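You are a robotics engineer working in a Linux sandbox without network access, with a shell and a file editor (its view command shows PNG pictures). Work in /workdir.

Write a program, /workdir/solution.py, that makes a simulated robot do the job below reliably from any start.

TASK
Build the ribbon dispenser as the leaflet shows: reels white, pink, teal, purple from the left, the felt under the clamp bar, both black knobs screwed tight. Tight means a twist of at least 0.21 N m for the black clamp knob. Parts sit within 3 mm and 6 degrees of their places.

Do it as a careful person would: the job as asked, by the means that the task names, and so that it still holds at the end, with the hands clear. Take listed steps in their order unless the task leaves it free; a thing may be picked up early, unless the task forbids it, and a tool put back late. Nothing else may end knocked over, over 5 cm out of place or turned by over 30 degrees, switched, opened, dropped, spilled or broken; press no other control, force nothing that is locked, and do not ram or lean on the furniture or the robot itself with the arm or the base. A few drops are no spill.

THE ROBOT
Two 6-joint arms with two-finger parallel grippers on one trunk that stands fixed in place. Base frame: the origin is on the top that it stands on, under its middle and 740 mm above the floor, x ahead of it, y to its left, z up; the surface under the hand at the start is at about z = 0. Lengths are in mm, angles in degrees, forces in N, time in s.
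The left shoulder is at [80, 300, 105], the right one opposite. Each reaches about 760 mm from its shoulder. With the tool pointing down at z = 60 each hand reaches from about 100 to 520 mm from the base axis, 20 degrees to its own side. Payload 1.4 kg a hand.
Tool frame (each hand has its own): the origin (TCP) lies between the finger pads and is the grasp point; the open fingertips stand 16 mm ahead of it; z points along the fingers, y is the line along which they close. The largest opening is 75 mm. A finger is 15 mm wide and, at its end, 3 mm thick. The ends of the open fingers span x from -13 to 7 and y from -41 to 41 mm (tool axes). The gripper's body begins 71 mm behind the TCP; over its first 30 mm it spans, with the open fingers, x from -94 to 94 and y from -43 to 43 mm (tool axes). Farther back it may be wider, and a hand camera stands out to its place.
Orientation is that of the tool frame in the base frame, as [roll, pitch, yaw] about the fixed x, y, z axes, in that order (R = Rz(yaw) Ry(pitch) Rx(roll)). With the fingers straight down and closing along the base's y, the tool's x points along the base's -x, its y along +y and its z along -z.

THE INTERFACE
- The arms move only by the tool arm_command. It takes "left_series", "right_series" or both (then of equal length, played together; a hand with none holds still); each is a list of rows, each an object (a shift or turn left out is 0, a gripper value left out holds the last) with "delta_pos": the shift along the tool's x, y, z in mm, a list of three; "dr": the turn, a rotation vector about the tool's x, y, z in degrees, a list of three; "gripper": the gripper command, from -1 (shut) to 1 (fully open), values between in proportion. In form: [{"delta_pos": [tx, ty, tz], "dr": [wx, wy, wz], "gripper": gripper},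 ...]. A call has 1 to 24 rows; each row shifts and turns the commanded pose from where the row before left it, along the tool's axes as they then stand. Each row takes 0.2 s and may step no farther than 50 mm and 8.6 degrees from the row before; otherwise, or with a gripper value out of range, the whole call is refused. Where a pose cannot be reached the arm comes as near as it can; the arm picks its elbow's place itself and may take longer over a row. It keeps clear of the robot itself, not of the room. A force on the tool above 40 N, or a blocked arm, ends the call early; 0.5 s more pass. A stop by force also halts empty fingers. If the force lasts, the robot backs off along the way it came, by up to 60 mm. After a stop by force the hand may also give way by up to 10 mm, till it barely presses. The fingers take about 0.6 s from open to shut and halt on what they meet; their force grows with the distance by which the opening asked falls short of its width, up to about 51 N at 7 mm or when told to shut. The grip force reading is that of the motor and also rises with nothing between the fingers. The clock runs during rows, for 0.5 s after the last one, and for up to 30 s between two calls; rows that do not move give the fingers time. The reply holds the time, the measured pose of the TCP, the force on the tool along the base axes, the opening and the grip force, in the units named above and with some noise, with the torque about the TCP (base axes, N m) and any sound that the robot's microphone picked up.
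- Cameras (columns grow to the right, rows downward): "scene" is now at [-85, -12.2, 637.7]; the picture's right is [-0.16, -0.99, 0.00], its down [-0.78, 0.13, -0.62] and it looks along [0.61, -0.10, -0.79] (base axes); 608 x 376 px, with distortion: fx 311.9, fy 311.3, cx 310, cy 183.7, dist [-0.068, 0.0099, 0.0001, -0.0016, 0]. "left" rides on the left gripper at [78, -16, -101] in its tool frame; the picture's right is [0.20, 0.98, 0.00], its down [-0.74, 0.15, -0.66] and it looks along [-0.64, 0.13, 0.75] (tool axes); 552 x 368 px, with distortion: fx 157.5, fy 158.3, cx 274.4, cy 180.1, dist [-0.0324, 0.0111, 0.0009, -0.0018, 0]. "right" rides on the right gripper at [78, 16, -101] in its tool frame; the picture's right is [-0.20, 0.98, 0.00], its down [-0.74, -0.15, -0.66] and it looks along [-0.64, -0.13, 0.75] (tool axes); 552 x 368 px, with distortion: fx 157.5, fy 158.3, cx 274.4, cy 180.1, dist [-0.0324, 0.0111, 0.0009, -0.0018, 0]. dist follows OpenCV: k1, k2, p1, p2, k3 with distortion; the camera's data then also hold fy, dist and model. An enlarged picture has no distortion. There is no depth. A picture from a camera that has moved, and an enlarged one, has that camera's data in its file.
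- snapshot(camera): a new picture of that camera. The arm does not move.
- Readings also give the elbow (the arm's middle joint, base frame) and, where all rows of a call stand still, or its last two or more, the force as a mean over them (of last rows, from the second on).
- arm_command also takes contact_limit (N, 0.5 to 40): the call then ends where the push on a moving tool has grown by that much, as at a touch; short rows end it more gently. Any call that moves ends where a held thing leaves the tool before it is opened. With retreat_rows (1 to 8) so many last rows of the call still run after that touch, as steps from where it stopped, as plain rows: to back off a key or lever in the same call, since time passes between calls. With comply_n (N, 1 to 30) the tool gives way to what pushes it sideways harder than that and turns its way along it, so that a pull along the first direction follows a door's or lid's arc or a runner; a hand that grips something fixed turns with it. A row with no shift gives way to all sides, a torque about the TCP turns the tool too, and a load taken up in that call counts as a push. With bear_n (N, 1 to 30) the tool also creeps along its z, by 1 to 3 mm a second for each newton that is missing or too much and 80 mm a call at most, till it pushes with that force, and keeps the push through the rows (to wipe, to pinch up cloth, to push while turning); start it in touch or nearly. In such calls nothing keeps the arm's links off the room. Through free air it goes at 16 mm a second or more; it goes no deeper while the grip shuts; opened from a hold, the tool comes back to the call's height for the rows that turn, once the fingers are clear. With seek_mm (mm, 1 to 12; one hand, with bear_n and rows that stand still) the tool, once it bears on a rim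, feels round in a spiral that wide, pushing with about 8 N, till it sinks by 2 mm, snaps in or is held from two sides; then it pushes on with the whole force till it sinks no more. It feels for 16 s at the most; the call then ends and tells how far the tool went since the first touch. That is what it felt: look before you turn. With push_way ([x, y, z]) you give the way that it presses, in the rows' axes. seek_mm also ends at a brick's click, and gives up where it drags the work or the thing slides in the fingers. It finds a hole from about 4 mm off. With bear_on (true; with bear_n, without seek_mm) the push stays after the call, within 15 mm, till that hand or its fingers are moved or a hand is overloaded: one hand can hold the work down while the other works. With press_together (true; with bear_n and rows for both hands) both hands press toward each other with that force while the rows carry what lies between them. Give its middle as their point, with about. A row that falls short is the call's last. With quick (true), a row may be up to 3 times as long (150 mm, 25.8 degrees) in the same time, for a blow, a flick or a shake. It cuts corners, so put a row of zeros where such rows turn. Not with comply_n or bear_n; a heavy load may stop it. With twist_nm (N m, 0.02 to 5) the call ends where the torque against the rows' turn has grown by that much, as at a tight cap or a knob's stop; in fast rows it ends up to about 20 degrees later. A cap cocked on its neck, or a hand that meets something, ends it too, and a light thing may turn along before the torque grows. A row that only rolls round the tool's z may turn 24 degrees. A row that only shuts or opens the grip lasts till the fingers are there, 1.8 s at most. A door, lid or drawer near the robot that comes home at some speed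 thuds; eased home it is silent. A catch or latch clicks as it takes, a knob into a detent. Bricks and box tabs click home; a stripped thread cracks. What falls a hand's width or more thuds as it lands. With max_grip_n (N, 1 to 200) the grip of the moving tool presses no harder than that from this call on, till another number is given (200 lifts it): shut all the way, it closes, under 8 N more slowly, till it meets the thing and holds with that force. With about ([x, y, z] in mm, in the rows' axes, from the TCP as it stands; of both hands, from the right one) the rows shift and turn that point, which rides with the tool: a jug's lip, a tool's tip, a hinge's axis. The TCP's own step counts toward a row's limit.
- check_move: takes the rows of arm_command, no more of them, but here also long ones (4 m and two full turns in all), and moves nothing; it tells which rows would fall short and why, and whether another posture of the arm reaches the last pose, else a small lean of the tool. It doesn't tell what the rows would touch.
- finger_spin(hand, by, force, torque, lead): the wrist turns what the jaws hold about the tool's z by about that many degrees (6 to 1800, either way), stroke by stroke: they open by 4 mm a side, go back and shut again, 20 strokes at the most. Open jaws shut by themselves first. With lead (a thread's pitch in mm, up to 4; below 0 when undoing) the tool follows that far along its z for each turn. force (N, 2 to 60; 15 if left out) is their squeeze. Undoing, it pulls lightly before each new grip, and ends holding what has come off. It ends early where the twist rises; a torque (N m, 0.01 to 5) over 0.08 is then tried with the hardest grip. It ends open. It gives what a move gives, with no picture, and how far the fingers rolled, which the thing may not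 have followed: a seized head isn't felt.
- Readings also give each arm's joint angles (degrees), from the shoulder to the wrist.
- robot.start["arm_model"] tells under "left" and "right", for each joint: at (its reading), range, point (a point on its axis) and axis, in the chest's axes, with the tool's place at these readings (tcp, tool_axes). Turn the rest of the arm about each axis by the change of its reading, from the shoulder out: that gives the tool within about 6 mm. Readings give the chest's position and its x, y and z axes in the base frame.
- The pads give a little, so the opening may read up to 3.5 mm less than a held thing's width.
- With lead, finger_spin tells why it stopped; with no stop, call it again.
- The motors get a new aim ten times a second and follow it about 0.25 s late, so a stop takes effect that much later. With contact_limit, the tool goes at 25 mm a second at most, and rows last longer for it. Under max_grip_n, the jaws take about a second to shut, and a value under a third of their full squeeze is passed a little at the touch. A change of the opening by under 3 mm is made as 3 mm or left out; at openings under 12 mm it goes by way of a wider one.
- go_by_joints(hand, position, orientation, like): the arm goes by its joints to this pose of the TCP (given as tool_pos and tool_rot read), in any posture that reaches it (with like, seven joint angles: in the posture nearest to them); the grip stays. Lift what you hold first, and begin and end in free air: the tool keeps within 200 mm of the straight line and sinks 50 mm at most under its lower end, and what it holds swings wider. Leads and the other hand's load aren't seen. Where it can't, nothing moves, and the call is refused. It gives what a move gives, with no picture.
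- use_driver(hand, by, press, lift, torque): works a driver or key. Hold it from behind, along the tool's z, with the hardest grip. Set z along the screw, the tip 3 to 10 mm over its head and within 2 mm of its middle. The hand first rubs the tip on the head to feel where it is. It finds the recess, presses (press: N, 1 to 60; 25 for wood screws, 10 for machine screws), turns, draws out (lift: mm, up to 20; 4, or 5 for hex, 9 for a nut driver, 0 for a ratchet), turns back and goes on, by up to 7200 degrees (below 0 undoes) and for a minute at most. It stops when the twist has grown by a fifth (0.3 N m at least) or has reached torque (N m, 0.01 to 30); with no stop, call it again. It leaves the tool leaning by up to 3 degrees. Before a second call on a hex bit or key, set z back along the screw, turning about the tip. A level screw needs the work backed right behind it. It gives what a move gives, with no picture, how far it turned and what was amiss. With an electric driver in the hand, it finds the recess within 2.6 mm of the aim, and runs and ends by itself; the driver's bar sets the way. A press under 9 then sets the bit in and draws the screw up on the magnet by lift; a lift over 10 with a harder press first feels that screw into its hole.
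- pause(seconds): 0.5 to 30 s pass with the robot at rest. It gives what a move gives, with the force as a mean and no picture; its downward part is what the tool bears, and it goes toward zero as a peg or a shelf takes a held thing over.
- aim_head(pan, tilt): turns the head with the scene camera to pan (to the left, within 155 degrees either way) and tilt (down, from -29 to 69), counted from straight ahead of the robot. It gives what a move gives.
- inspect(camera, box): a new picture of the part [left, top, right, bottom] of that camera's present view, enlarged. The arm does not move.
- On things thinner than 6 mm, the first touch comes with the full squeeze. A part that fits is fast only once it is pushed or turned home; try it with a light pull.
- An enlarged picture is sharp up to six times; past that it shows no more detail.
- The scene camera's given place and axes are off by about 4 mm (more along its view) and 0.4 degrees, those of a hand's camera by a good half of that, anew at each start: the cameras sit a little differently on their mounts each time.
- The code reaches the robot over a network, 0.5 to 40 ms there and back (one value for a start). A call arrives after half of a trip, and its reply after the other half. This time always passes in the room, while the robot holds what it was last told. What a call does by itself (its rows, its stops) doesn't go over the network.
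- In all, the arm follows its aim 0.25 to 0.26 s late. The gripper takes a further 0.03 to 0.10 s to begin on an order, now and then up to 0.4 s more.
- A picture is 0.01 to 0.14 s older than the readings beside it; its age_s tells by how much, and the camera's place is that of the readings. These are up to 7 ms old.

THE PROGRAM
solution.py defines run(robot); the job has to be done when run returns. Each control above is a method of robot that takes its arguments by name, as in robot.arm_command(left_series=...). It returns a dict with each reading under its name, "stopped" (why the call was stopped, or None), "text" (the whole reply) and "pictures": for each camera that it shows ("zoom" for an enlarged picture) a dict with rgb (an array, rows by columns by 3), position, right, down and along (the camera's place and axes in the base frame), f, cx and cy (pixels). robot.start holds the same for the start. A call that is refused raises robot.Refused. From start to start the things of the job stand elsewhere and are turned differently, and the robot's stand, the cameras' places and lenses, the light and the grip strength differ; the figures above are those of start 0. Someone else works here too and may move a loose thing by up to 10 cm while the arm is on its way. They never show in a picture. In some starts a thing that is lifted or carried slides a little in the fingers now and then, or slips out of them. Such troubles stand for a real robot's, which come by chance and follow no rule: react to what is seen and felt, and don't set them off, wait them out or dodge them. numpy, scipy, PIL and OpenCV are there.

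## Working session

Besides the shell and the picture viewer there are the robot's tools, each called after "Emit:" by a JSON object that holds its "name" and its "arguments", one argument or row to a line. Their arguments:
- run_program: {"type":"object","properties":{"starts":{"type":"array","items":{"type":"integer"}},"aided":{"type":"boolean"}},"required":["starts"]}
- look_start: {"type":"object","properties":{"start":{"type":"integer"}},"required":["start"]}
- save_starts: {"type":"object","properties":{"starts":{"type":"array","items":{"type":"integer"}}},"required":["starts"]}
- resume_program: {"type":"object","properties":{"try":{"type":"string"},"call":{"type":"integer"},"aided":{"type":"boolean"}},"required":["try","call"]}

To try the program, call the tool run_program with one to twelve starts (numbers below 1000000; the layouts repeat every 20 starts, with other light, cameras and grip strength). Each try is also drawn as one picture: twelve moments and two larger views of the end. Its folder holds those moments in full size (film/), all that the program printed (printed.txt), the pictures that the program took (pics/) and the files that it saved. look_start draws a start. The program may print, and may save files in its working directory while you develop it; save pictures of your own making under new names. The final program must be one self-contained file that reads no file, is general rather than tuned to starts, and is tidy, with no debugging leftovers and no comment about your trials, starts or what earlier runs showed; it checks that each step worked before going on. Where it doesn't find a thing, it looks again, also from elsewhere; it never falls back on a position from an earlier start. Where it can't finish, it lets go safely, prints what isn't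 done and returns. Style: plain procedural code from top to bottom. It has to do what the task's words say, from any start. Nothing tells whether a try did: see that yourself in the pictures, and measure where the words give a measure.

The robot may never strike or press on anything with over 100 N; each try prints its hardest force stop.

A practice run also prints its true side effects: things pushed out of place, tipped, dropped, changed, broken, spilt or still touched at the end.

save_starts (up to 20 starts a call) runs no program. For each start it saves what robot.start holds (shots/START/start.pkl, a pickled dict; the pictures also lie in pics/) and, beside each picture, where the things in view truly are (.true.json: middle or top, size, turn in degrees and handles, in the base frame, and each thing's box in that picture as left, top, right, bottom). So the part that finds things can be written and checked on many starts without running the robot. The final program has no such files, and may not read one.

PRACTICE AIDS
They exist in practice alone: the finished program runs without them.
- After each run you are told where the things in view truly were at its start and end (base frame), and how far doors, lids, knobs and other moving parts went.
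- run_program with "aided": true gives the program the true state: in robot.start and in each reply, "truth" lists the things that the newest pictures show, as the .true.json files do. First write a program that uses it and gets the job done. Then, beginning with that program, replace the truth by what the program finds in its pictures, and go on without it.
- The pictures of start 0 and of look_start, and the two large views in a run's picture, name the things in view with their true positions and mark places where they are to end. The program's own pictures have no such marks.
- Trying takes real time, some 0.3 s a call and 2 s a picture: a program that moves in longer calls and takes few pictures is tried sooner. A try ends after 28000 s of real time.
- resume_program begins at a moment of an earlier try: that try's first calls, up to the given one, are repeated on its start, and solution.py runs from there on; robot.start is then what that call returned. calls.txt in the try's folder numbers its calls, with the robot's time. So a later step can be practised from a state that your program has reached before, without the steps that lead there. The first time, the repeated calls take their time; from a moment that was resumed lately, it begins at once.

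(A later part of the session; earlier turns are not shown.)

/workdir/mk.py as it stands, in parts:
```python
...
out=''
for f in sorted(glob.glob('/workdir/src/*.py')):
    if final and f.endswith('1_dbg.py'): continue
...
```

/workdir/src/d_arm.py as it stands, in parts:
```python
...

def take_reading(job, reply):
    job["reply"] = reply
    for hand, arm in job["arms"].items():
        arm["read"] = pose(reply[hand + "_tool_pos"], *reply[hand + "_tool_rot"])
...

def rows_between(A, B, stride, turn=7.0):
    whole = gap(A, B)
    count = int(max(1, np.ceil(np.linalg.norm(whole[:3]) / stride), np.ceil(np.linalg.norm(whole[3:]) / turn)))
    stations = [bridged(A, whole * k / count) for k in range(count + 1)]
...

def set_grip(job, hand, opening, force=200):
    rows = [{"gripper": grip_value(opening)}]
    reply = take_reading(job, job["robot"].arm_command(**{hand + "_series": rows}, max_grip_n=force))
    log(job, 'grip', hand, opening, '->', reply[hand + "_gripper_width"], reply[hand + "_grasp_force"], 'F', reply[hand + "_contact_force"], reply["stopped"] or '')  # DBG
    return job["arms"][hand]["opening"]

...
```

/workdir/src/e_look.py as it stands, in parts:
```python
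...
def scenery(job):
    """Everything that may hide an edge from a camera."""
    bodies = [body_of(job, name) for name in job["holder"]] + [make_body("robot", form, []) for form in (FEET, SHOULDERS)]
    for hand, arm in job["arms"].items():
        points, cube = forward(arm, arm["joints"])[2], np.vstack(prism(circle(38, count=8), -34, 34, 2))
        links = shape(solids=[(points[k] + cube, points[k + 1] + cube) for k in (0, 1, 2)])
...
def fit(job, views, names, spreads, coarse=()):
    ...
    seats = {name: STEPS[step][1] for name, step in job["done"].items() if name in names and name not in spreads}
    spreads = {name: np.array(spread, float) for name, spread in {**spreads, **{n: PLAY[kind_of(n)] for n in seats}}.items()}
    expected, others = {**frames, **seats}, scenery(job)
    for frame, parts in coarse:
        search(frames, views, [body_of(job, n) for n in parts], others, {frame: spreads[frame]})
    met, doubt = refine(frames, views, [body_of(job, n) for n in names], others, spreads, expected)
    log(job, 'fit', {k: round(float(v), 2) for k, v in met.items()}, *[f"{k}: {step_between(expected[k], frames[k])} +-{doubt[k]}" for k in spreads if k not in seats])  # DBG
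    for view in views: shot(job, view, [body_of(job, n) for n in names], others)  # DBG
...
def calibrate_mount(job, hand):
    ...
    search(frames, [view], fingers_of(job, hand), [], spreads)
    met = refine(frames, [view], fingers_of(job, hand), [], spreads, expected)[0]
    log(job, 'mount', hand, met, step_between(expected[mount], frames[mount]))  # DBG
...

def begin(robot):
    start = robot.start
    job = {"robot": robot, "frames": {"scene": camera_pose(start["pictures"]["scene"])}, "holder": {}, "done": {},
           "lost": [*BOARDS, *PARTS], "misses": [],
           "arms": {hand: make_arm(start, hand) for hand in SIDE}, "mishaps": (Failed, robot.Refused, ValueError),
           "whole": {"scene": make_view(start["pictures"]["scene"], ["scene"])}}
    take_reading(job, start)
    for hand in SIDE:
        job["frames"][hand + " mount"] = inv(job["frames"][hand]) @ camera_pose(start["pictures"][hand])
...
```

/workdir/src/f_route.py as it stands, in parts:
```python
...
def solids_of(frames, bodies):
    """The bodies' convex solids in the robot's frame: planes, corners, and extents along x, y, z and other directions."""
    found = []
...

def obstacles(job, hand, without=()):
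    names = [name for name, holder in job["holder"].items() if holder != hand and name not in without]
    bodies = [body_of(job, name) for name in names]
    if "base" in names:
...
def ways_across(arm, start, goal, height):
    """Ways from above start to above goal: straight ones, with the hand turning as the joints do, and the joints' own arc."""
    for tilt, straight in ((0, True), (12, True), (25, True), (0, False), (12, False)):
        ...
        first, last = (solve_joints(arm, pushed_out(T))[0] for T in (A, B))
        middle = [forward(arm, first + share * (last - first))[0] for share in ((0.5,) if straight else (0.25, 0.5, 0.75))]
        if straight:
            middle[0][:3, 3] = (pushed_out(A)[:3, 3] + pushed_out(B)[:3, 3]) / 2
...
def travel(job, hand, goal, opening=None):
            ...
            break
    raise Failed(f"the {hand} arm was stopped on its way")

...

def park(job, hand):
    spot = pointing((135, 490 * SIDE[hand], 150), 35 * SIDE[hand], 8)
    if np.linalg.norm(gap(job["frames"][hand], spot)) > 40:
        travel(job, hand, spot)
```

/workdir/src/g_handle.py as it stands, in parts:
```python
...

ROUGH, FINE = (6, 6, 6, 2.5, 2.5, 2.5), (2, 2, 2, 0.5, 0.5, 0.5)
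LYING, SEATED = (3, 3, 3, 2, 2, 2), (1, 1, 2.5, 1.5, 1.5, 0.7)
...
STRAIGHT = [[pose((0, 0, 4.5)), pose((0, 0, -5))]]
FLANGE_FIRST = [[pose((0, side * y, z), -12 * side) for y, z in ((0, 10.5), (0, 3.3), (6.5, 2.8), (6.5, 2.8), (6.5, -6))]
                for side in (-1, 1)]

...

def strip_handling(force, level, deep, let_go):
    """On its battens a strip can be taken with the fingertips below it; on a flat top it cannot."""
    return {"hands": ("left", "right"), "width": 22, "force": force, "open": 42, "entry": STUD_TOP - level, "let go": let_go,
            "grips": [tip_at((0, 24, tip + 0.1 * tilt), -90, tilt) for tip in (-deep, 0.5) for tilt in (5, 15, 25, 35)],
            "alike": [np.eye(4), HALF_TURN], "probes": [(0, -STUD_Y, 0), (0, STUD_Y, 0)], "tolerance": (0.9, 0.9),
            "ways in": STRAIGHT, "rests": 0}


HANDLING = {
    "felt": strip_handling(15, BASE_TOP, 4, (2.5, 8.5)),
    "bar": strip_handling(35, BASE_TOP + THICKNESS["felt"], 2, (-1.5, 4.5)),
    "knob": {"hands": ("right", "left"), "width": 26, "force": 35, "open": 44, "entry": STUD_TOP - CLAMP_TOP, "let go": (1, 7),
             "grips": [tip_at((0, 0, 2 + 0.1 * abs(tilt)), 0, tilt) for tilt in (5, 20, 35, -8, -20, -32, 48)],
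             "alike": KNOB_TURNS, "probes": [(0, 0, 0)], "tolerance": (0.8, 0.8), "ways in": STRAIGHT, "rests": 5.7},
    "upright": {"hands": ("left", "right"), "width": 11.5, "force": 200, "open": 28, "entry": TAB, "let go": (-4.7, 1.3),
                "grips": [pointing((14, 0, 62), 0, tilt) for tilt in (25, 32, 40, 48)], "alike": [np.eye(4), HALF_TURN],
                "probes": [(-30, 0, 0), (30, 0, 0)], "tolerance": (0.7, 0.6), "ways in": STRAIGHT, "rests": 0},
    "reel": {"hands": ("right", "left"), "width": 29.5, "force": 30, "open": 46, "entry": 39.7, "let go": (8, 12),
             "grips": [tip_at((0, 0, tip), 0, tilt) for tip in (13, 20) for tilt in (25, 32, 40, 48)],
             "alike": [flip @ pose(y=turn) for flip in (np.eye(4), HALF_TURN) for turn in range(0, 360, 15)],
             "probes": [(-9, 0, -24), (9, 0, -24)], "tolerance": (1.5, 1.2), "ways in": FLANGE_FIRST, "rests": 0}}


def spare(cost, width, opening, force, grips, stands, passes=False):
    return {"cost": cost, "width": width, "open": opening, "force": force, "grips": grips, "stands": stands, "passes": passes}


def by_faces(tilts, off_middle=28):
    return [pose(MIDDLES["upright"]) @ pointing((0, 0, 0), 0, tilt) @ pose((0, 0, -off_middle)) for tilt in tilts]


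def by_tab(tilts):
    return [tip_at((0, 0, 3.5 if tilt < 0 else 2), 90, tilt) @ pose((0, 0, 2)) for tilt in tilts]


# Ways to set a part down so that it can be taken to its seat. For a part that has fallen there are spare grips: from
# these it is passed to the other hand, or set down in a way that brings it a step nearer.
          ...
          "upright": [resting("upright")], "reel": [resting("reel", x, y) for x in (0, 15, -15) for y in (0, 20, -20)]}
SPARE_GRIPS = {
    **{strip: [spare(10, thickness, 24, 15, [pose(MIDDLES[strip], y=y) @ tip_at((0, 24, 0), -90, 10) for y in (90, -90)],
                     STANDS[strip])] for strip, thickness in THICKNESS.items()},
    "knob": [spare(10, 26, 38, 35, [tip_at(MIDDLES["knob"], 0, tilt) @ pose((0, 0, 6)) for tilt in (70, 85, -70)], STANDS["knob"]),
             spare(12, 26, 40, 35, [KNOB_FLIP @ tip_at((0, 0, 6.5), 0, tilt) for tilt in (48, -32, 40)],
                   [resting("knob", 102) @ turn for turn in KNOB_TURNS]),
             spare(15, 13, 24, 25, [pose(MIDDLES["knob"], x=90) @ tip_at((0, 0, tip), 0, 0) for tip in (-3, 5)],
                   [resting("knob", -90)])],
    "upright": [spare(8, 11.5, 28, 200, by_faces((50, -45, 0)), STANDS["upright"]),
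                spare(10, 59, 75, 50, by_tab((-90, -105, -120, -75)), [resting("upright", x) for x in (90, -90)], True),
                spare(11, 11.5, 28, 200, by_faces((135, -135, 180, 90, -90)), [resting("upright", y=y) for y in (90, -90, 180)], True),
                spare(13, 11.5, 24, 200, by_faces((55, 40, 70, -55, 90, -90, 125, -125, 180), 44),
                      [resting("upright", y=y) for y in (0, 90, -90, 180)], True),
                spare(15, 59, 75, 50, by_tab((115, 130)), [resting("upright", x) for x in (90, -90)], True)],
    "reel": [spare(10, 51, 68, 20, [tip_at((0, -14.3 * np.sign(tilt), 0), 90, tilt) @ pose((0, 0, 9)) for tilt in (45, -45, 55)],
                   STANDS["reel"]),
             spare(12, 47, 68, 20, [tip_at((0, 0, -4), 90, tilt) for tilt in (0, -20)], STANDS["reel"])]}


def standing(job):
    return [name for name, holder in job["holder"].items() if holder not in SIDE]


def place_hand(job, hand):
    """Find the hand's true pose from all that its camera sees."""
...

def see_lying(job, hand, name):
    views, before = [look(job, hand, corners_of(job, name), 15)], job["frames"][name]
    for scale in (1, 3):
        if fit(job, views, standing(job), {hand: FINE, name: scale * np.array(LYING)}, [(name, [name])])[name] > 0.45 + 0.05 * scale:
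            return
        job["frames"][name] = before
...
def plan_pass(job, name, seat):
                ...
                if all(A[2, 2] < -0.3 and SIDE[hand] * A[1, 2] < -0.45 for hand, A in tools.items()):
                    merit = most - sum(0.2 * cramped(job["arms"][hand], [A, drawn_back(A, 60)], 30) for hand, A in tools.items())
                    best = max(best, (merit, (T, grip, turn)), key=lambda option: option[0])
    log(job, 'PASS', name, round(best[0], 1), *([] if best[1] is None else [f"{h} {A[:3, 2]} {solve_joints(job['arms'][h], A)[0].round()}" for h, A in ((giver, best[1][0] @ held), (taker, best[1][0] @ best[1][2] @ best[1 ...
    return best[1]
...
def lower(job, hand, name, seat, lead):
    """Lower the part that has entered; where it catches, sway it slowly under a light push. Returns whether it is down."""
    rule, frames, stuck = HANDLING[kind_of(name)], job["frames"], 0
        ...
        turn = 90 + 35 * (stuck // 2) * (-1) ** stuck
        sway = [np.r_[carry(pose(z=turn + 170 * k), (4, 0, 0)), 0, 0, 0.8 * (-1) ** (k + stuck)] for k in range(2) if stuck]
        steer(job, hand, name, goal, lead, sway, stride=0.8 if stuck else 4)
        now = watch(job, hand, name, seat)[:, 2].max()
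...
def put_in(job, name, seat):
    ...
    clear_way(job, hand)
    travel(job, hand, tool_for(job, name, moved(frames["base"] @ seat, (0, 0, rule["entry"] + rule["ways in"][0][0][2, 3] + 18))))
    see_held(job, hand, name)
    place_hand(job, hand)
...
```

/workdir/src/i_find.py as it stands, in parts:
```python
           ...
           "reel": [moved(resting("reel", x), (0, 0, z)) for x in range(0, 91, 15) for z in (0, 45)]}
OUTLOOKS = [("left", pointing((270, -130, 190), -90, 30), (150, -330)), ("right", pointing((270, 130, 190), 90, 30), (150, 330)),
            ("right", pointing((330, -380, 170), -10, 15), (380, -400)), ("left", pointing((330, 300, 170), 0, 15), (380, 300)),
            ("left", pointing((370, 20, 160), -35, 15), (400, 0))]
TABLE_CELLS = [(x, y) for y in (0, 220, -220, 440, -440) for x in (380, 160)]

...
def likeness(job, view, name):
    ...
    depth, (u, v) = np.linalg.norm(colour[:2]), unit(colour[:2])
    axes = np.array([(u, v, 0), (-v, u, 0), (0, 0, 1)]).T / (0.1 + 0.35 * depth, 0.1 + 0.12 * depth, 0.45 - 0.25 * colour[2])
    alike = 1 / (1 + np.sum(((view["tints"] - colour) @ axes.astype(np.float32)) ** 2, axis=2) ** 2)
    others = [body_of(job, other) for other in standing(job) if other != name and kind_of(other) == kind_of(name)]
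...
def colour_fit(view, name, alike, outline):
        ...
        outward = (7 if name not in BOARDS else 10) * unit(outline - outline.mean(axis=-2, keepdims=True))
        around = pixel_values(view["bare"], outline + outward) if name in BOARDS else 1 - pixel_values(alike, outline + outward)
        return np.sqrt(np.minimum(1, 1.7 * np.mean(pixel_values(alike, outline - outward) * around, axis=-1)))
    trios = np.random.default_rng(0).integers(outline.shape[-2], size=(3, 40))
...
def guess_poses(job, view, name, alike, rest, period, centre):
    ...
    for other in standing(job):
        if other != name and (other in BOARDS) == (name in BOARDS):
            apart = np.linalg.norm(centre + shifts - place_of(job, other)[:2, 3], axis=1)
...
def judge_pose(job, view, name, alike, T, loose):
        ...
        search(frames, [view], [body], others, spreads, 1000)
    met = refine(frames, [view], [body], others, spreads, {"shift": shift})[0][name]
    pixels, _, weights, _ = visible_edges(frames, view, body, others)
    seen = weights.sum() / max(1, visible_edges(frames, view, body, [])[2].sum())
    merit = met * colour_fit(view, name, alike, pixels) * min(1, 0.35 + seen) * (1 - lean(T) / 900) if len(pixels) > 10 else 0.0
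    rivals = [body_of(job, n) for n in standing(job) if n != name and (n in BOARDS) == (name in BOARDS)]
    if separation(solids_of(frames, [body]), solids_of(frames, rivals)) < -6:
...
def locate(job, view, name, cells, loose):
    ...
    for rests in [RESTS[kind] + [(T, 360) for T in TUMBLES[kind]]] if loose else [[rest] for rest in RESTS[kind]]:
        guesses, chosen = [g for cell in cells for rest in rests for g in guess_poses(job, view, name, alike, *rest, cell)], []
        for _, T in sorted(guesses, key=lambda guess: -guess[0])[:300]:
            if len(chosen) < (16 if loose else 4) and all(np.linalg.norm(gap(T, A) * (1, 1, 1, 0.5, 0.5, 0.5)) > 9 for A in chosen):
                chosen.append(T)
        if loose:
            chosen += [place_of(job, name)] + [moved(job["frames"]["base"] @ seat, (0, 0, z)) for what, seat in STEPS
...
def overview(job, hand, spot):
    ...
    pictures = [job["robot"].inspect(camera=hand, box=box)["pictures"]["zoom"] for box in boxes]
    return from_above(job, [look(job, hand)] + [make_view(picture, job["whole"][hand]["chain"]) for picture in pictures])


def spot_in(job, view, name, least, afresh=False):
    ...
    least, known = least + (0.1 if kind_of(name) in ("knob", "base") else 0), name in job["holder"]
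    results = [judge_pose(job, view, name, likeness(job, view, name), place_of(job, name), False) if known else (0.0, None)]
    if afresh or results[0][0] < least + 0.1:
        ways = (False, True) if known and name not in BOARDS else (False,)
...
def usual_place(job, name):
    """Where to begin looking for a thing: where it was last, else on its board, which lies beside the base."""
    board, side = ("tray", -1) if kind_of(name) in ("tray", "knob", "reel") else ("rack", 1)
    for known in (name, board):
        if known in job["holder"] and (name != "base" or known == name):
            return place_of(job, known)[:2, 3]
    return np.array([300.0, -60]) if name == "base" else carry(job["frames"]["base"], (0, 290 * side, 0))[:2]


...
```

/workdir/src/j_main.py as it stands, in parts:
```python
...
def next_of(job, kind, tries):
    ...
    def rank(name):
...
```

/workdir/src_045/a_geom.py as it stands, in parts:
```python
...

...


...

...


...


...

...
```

```bash
cd /workdir && cp -r src src_048 && cat > /tmp/e7.py <<'EOF'
import sys; sys.path.insert(0,'/workdir')
from ed import *
open('/workdir/src/0_head.py','w').write('''"""Builds the ribbon dispenser in the leaflet's order: felt, clamp bar, knobs, uprights, reels.

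The parts are found by fitting their shapes to the cameras' pictures. The same fits tell where a hand truly is and how
a part lies in it, so each part is steered into its seat by sight. Every step is checked; after a mishap the table is
looked over anew and the step is taken again. Lengths are in mm and angles in degrees.
"""
import cv2
import numpy as np
from scipy.optimize import least_squares
from scipy.spatial import ConvexHull
from scipy.spatial.transform import Rotation
''')
sub('a_geom.py','''the normals of its two faces, weight.

def edge(a, b, face1, face2, weight=1.0, margin=0.7):
''','''the normals of its two faces, weight.

SPACING = 1.5    # between edge samples


def edge(a, b, face1, face2, weight=1.0, margin=0.7):
    """The samples of a straight edge from a to b."""
''')
sub('a_geom.py','''def carry(T, points):
''','''def carry(T, points):
    """Points given in the frame T, in the axes that T is given in."""
''')
sub('a_geom.py','''def lean(T):
''','''def lean(T):
    """The angle between T's z and straight up."""
''')
sub('a_geom.py','''def heading(T):
''','''def heading(T):
    """The direction of T's x, seen from above."""
''')
sub('b_parts.py','''         *((name, pose((SLOT_X, (1.5 - k) * SLOT_PITCH, BASE_TOP - TAB + AXLE_HEIGHT))) for k, name in enumerate(REEL_ORDER))]''',
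'''         *((name, pose((SLOT_X, (1.5 - k) * SLOT_PITCH, BASE_TOP - TAB + AXLE_HEIGHT)))
           for k, name in enumerate(REEL_ORDER))]''')
between('b_parts.py','def upright_shape():','def reel_shape','''def upright_shape():
    """A plate with a tab below, and two horns with the notch for the axles between them."""
    half = [(29.75, 0), (29.75, 12.45), (39.7, 12.45), (39.7, 44.7),
            (21.85, UPRIGHT_TOP), (9, UPRIGHT_TOP), (4.1, 70), (4.1, 55.5)]
    mirrored = [(-x, z) for x, z in half[::-1]]
    tab, middle = half[:2] + mirrored[-2:], half[2:4] + [(33.9, 55.5), (-33.9, 55.5)] + mirrored[-4:-2]
    solids = [prism(piece, -5.84, 5.84, 1) for piece in (tab, middle, half[3:], mirrored[:5])]
    return shape(prism_edges(half + mirrored, -5.84, 5.84, 1, ribs=range(16)), solids)


''')
sub('b_parts.py','''((5.95, 9.2, -15.5), (5.8, 24, -50.5)), ((-10.5''','''((5.95, 9.2, -15.5), (5.8, 24, -50.5)),
             ((-10.5''')
sub('b_parts.py','''MIDDLES = {kind: np.mean([points.mean(axis=0) for _, points in form["solids"]], axis=0) for kind, form in SHAPES.items()}
''','''MIDDLES = {kind: np.mean([points.mean(axis=0) for _, points in form["solids"]], axis=0)
           for kind, form in SHAPES.items()}

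# What else the hands keep clear of: around the base, the studs, the leaflet and the boxes; and the robot's own parts.
''')
sub('b_parts.py','''SHOULDERS = shape(solids=[prism(circle(38, SHOULDER_X, y, 12), 0, 30, 2) + prism(circle(62, SHOULDER_X, y, 12), 75, 140, 2)
                          for y in''','''SHOULDERS = shape(solids=[prism(circle(38, SHOULDER_X, y, 12), 0, 30, 2)
                          + prism(circle(62, SHOULDER_X, y, 12), 75, 140, 2) for y in''')
sub('b_parts.py','''def tray_shape():
''','''def tray_shape():
    """The board on which the reels stand."""
''')
sub('e_look.py','''    bodies = [body_of(job, name) for name in job["holder"]] + [make_body("robot", form, []) for form in (FEET, SHOULDERS)]
''','''    bodies = [body_of(job, name) for name in job["holder"]]
    bodies += [make_body("robot", form, []) for form in (FEET, SHOULDERS)]
''')
sub('e_look.py','''    spreads = {name: np.array(spread, float) for name, spread in {**spreads, **{n: PLAY[kind_of(n)] for n in seats}}.items()}
''','''    spreads = {**spreads, **{name: PLAY[kind_of(name)] for name in seats}}
    spreads = {name: np.array(spread, float) for name, spread in spreads.items()}
''')
between('e_look.py','def begin(robot):','    take_reading(job, start)','''def begin(robot):
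    """All that is known of the job: the frames, what holds each part found, and which step each seated part fills."""
    start = robot.start
    job = {"robot": robot, "frames": {"scene": camera_pose(start["pictures"]["scene"])}, "holder": {}, "done": {},
           "lost": [*BOARDS, *PARTS], "misses": [], "mishaps": (Failed, robot.Refused, ValueError),
           "arms": {hand: make_arm(start, hand) for hand in SIDE},
           "whole": {"scene": make_view(start["pictures"]["scene"], ["scene"])}}
''')
sub('f_route.py','''"""The bodies' convex solids in the robot's frame: planes, corners, and extents along x, y, z and other directions."""''','''"""The bodies' convex solids in the robot's frame: planes, corners, and extents along the DIRECTIONS."""''')
sub('f_route.py','''"""Ways from above start to above goal: straight ones, with the hand turning as the joints do, and the joints' own arc."""''','''"""Ways from above start to above goal, each with its cost: straight ones, then the joints' own arc."""''')
sub('f_route.py','''        middle = [forward(arm, first + share * (last - first))[0] for share in ((0.5,) if straight else (0.25, 0.5, 0.75))]
''','''        shares = (0.5,) if straight else (0.25, 0.5, 0.75)
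        middle = [forward(arm, first + share * (last - first))[0] for share in shares]
''')
sub('f_route.py','''def obstacles(job, hand, without=()):
''','''def obstacles(job, hand, without=()):
    """The solids that this hand and its load must not touch."""
''')
sub('f_route.py','''    raise Failed(f"the {hand} arm was stopped on its way")''','''    raise Failed(f"the {hand} arm did not get there: {stop}")''')
sub('f_route.py','''def park(job, hand):
''','''def park(job, hand):
    """Take the hand aside, out of the head's view of the work."""
''')
sub('g_handle.py','''FLANGE_FIRST = [[pose((0, side * y, z), -12 * side) for y, z in ((0, 10.5), (0, 3.3), (6.5, 2.8), (6.5, 2.8), (6.5, -6))]
                for side in (-1, 1)]''','''FLANGE_FIRST = [[pose((0, side * y, z), -12 * side)
                 for y, z in ((0, 10.5), (0, 3.3), (6.5, 2.8), (6.5, 2.8), (6.5, -6))] for side in (-1, 1)]''')
sub('g_handle.py','''ROUGH, FINE = (6,''','''# How far a fit may move a frame (mm along and degrees about x, y, z).
ROUGH, FINE = (6,''')
between('g_handle.py','def strip_handling(','def by_faces','''def strip_handling(force, level, deep, let_go):
    """On its battens a strip can be taken with the fingertips below it; on a flat top it cannot."""
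    return {"hands": ("left", "right"), "width": 22, "force": force, "open": 42,
            "grips": [tip_at((0, 24, tip + 0.1 * tilt), -90, tilt) for tip in (-deep, 0.5) for tilt in (5, 15, 25, 35)],
            "alike": [np.eye(4), HALF_TURN], "probes": [(0, -STUD_Y, 0), (0, STUD_Y, 0)], "tolerance": (0.9, 0.9),
            "entry": STUD_TOP - level, "ways in": STRAIGHT, "let go": let_go, "rests": 0}


# For each kind of part: the hands to try, in order; its width between the pads, the squeeze and the opening before it;
# the tool's poses on it; the turns that bring it onto its like; the points that are steered, and how near they have to
# come; the height over its seat at which it enters; the height to lower it to and the most at which it may be let go;
# and the height at which it then rests.
HANDLING = {
    "felt": strip_handling(15, BASE_TOP, 4, (2.5, 8.5)),
    "bar": strip_handling(35, BASE_TOP + THICKNESS["felt"], 2, (-1.5, 4.5)),
    "knob": {"hands": ("right", "left"), "width": 26, "force": 35, "open": 44,
             "grips": [tip_at((0, 0, 2 + 0.1 * abs(tilt)), 0, tilt) for tilt in (5, 20, 35, -8, -20, -32, 48)],
             "alike": KNOB_TURNS, "probes": [(0, 0, 0)], "tolerance": (0.8, 0.8),
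             "entry": STUD_TOP - CLAMP_TOP, "ways in": STRAIGHT, "let go": (1, 7), "rests": 5.7},
    "upright": {"hands": ("left", "right"), "width": 11.5, "force": 200, "open": 28,
                "grips": [pointing((14, 0, 62), 0, tilt) for tilt in (25, 32, 40, 48)],
                "alike": [np.eye(4), HALF_TURN], "probes": [(-30, 0, 0), (30, 0, 0)], "tolerance": (0.7, 0.6),
                "entry": TAB, "ways in": STRAIGHT, "let go": (-4.7, 1.3), "rests": 0},
    "reel": {"hands": ("right", "left"), "width": 29.5, "force": 30, "open": 46,
             "grips": [tip_at((0, 0, tip), 0, tilt) for tip in (13, 20) for tilt in (25, 32, 40, 48)],
             "alike": [flip @ pose(y=turn) for flip in (np.eye(4), HALF_TURN) for turn in range(0, 360, 15)],
             "probes": [(-9, 0, -24), (9, 0, -24)], "tolerance": (1.5, 1.2),
             "entry": 39.7, "ways in": FLANGE_FIRST, "let go": (8, 12), "rests": 0}}


def spare(cost, width, opening, force, grips, stands, passes=False):
    return {"cost": cost, "width": width, "open": opening, "force": force, "grips": grips, "stands": stands,
            "passes": passes}


''')
between('g_handle.py','SPARE_GRIPS = {','def standing(job)','''SPARE_GRIPS = {
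    **{strip: [spare(10, thickness, 24, 15,
                     [pose(MIDDLES[strip], y=y) @ tip_at((0, 24, 0), -90, 10) for y in (90, -90)], STANDS[strip])]
       for strip, thickness in THICKNESS.items()},
    "knob": [spare(10, 26, 38, 35, [tip_at(MIDDLES["knob"], 0, tilt) @ pose((0, 0, 6)) for tilt in (70, 85, -70)],
                   STANDS["knob"]),
             spare(12, 26, 40, 35, [KNOB_FLIP @ tip_at((0, 0, 6.5), 0, tilt) for tilt in (48, -32, 40)],
                   [resting("knob", 102) @ turn for turn in KNOB_TURNS]),
             spare(15, 13, 24, 25, [pose(MIDDLES["knob"], x=90) @ tip_at((0, 0, tip), 0, 0) for tip in (-3, 5)],
                   [resting("knob", -90)])],
    "upright": [spare(8, 11.5, 28, 200, by_faces((50, -45, 0)), STANDS["upright"]),
                spare(10, 59, 75, 50, by_tab((-90, -105, -120, -75)), [resting("upright", x) for x in (90, -90)], True),
                spare(11, 11.5, 28, 200, by_faces((135, -135, 180, 90, -90)),
                      [resting("upright", y=y) for y in (90, -90, 180)], True),
                spare(13, 11.5, 24, 200, by_faces((55, 40, 70, -55, 90, -90, 125, -125, 180), 44),
                      [resting("upright", y=y) for y in (0, 90, -90, 180)], True),
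                spare(15, 59, 75, 50, by_tab((115, 130)), [resting("upright", x) for x in (90, -90)], True)],
    "reel": [spare(10, 51, 68, 20,
                   [tip_at((0, -14.3 * np.sign(tilt), 0), 90, tilt) @ pose((0, 0, 9)) for tilt in (45, -45, 55)],
                   STANDS["reel"]),
             spare(12, 47, 68, 20, [tip_at((0, 0, -4), 90, tilt) for tilt in (0, -20)], STANDS["reel"])]}


''')
sub('g_handle.py','''def standing(job):
''','''def standing(job):
    """The known things that no hand holds."""
''')
sub('g_handle.py','''def see_lying(job, hand, name):
    views''','''def see_lying(job, hand, name):
    """Find a loose part with the camera of the hand that is about to take it."""
    views''')
sub('g_handle.py','''        if fit(job, views, standing(job), {hand: FINE, name: scale * np.array(LYING)}, [(name, [name])])[name] > 0.45 + 0.05 * scale:
''','''        met = fit(job, views, standing(job), {hand: FINE, name: scale * np.array(LYING)}, [(name, [name])])
        if met[name] > 0.45 + 0.05 * scale:
''')
sub('g_handle.py','''                    merit = most - sum(0.2 * cramped(job["arms"][hand], [A, drawn_back(A, 60)], 30) for hand, A in tools.items())
''','''                    merit = most - sum(0.2 * cramped(job["arms"][hand], [A, drawn_back(A, 60)], 30)
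                                       for hand, A in tools.items())
''')
sub('g_handle.py','''"""Lower the part that has entered; where it catches, sway it slowly under a light push. Returns whether it is down."""''','''"""Lower the part that has entered; where it catches, sway it under a light push. Returns whether it is down."""''')
sub('g_handle.py','''0.8 * (-1) ** (k + stuck)] for k in range(2) if stuck]''','''0.8 * (-1) ** (k + stuck)]
                for k in range(2) if stuck]''')
sub('g_handle.py','''    travel(job, hand, tool_for(job, name, moved(frames["base"] @ seat, (0, 0, rule["entry"] + rule["ways in"][0][0][2, 3] + 18))))
''','''    height = rule["entry"] + rule["ways in"][0][0][2, 3] + 18
    travel(job, hand, tool_for(job, name, moved(frames["base"] @ seat, (0, 0, height))))
''')
sub('h_screw.py','''    reply = take_reading(job, job["robot"].arm_command(**{hand + "_series": [{"dr": [0, 0, angle / count]}] * count}, **options))
''','''    rows = [{"dr": [0, 0, angle / count]}] * count
    reply = take_reading(job, job["robot"].arm_command(**{hand + "_series": rows}, **options))
''')
between('i_find.py','OUTLOOKS = [','TABLE_CELLS','''
# From where a hand's camera looks for a lost thing, and the part of the table that it sees from there.
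OUTLOOKS = [("left", pointing((270, -130, 190), -90, 30), (150, -330)),
            ("right", pointing((270, 130, 190), 90, 30), (150, 330)),
            ("right", pointing((330, -380, 170), -10, 15), (380, -400)),
            ("left", pointing((330, 300, 170), 0, 15), (380, 300)),
            ("left", pointing((370, 20, 160), -35, 15), (400, 0))]
''')
sub('i_find.py','''    axes = np.array([(u, v, 0), (-v, u, 0), (0, 0, 1)]).T / (0.1 + 0.35 * depth, 0.1 + 0.12 * depth, 0.45 - 0.25 * colour[2])
''','''    spread = 0.1 + 0.35 * depth, 0.1 + 0.12 * depth, 0.45 - 0.25 * colour[2]
    axes = np.array([(u, v, 0), (-v, u, 0), (0, 0, 1)]).T / spread
''')
sub('i_find.py','''        around = pixel_values(view["bare"], outline + outward) if name in BOARDS else 1 - pixel_values(alike, outline + outward)
''','''        outside = outline + outward
        around = pixel_values(view["bare"], outside) if name in BOARDS else 1 - pixel_values(alike, outside)
''')
sub('i_find.py','''    merit = met * colour_fit(view, name, alike, pixels) * min(1, 0.35 + seen) * (1 - lean(T) / 900) if len(pixels) > 10 else 0.0
''','''    colour = colour_fit(view, name, alike, pixels) if len(pixels) > 10 else 0.0
    merit = met * colour * min(1, 0.35 + seen) * (1 - lean(T) / 900)
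''')
sub('i_find.py','''        guesses, chosen = [g for cell in cells for rest in rests for g in guess_poses(job, view, name, alike, *rest, cell)], []
        for _, T in sorted(guesses, key=lambda guess: -guess[0])[:300]:
            if len(chosen) < (16 if loose else 4) and all(np.linalg.norm(gap(T, A) * (1, 1, 1, 0.5, 0.5, 0.5)) > 9 for A in chosen):
                chosen.append(T)
''','''        guesses = [g for cell in cells for rest in rests for g in guess_poses(job, view, name, alike, *rest, cell)]
        chosen, most = [], 16 if loose else 4
        for _, T in sorted(guesses, key=lambda guess: -guess[0])[:300]:
            if len(chosen) < most and all(np.linalg.norm(gap(T, A) * (1, 1, 1, 0.5, 0.5, 0.5)) > 9 for A in chosen):
                chosen.append(T)
''')
sub('i_find.py','''    return from_above(job, [look(job, hand)] + [make_view(picture, job["whole"][hand]["chain"]) for picture in pictures])
''','''    enlarged = [make_view(picture, job["whole"][hand]["chain"]) for picture in pictures]
    return from_above(job, [look(job, hand)] + enlarged)
''')
sub('i_find.py','''    results = [judge_pose(job, view, name, likeness(job, view, name), place_of(job, name), False) if known else (0.0, None)]
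''','''    results = [(0.0, None)]
    if known:
        results = [judge_pose(job, view, name, likeness(job, view, name), place_of(job, name), False)]
''')
sub('i_find.py','''        if other != name and (other in BOARDS) == (name in BOARDS):''','''        if other != name and (other in BOARDS) == (name in BOARDS):''')
sub('i_find.py','''    """Where to begin looking for a thing: where it was last, else on its board, which lies beside the base."""
    board, side = ("tray", -1) if kind_of(name) in ("tray", "knob", "reel") else ("rack", 1)
    for known in (name, board):
        if known in job["holder"] and (name != "base" or known == name):
            return place_of(job, known)[:2, 3]
    return np.array([300.0, -60]) if name == "base" else carry(job["frames"]["base"], (0, 290 * side, 0))[:2]
''','''    """Where to begin looking for a thing: where it was last, else on its board, which lies beside the base."""
    board, side = ("tray", -1) if kind_of(name) in ("tray", "knob", "reel") else ("rack", 1)
    for known in (name, board):
        if known in job["holder"]:
            return place_of(job, known)[:2, 3]
    return TABLE_MIDDLE if name == "base" else carry(job["frames"]["base"], (0, 290 * side, 0))[:2]
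''')
sub('i_find.py','''TABLE_CELLS = [''','''TABLE_MIDDLE = np.array([300.0, -60])
TABLE_CELLS = [''')
sub('j_main.py','''"""Of the like parts that are not done: the one begun with, unless it keeps failing, else the nearest to the base."""''','''"""Of the like parts that are not done: the one begun with, unless it keeps failing, else the nearest one."""''')
sub('j_main.py','''            lying, seated = place_of(job, name), job["frames"]["base"] @ moved(seat, HANDLING[kind_of(name)]["rests"] * UP)
''','''            lying = place_of(job, name)
            seated = job["frames"]["base"] @ moved(seat, HANDLING[kind_of(name)]["rests"] * UP)
''')
sub('j_main.py','''    met = fit(job, [look(job, "scene", corners_of(job, *built))], built, {"scene": FINE, **unfastened}, [("scene", built)])
''','''    view = look(job, "scene", corners_of(job, *built))
    met = fit(job, [view], built, {"scene": FINE, **unfastened}, [("scene", built)])
''')
EOF
python3 /tmp/e7.py && python3 mk.py final && awk 'length>120 {print NR": "$0}' solution.py; grep -n "DBG\|log(\|shot(\|checkpoint\|pickle\|open(" solution.py; python3 - <<'EOF'
import ast,re
s=open('/workdir/solution.py').read(); t=ast.parse(s)
names=[n.name for n in t.body if isinstance(n,(ast.FunctionDef,ast.ClassDef))]
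for n in t.body:
    if isinstance(n,ast.Assign):
        for x in ast.walk(n.targets[0]):
            if isinstance(x,ast.Name): names.append(x.id)
print('unused',[n for n in names if len(re.findall(r'\b'+n+r'\b',s))<2])
for f in ast.walk(t):
    if isinstance(f,ast.FunctionDef):
        st={x.id for x in ast.walk(f) if isinstance(x,ast.Name) and isinstance(x.ctx,ast.Store)}|{a.arg for a in f.args.args}
        ld={x.id for x in ast.walk(f) if isinstance(x,ast.Name) and isinstance(x.ctx,ast.Load)}
        if st-ld-{'_'}: print(f.name,st-ld-{'_'})
EOF
```

```text
1853 lines
346:        level = cv2.GaussianBlur(np.log(view["smooth"] + 20), (0, 0), 0.8)
704:        return make_view(job["robot"].snapshot(camera=camera)["pictures"][camera], whole["chain"])
1492:    red, green, blue = np.log(view["smooth"] + 8).transpose(2, 0, 1)
1675:    picture = job["robot"].snapshot(camera="scene")["pictures"]["scene"]
unused []
set_grip {'reply'}
fit {'doubt'}
screw_down {'tilt'}
```

```bash
cd /workdir && cat > /tmp/e8.py <<'EOF'
import sys; sys.path.insert(0,'/workdir')
from ed import *
sub('c_fit.py','''    doubt = dict(zip(spreads, np.sqrt(np.diag(np.linalg.inv(normal))).reshape(-1, 6)))
    return {name: good / max(total, 15) for name, (good, total) in met.items()}, doubt
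''','''    return {name: good / max(total, 15) for name, (good, total) in met.items()}
''')
sub('e_look.py','met, doubt = refine(','met = refine(')
sub('e_look.py',' +-{doubt[k]}','')
sub('e_look.py','[], spreads, expected)[0]','[], spreads, expected)')
sub('i_find.py','{"shift": shift})[0][name]','{"shift": shift})[name]')
sub('h_screw.py','aside, high, tilt = see_seated','aside, high, _ = see_seated')
sub('d_arm.py','''    reply = take_reading(job, job["robot"].arm_command(**{hand + "_series": rows}, max_grip_n=force))
    log(job, 'grip', hand, opening, '->', reply[hand + "_gripper_width"], reply[hand + "_grasp_force"], 'F', reply[hand + "_contact_force"], reply["stopped"] or '')  # DBG
''','''    take_reading(job, job["robot"].arm_command(**{hand + "_series": rows}, max_grip_n=force))
    reply = job['reply']; log(job, 'grip', hand, opening, '->', reply[hand + "_gripper_width"], reply[hand + "_grasp_force"], 'F', reply[hand + "_contact_force"], reply["stopped"] or '')  # DBG
''')
sub('d_arm.py','''    job["reply"] = reply
''','''    job["reply"] = reply  # DBG
''')
sub('d_arm.py','''def take_reading(job, reply):
''','''def take_reading(job, reply):
    """Note where the hands are, by their readings and the offsets learnt."""
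''')
sub('d_arm.py','''def set_grip(job, hand, opening, force=200):
''','''def set_grip(job, hand, opening, force=200):
    """Open or shut the fingers. Returns the opening that they reach."""
''')
sub('d_arm.py','''def rows_between(A, B, stride, turn=7.0):
''','''def rows_between(A, B, stride, turn=7.0):
    """Rows that lead the tool straight from A to B."""
''')
EOF
python3 /tmp/e8.py && grep -n "refine(" src/*.py | cut -c1-160; grep -n 'job\["reply"\]' src/*.py | grep -v DBG; python3 mk.py final && python3 mk.py
```

```text
src/c_fit.py:149:def refine(frames, views, bodies, scenery, spreads, expected, reaches=(6, 4, 3, 2, 2)):
src/e_look.py:79:    met = refine(frames, views, [body_of(job, n) for n in names], others, spreads, expected)
src/e_look.py:94:    met = refine(frames, [view], fingers_of(job, hand), [], spreads, expected)
src/i_find.py:145:    met = refine(frames, [view], [body], others, spreads, {"shift": shift})[name]
1854 lines
1909 lines
```

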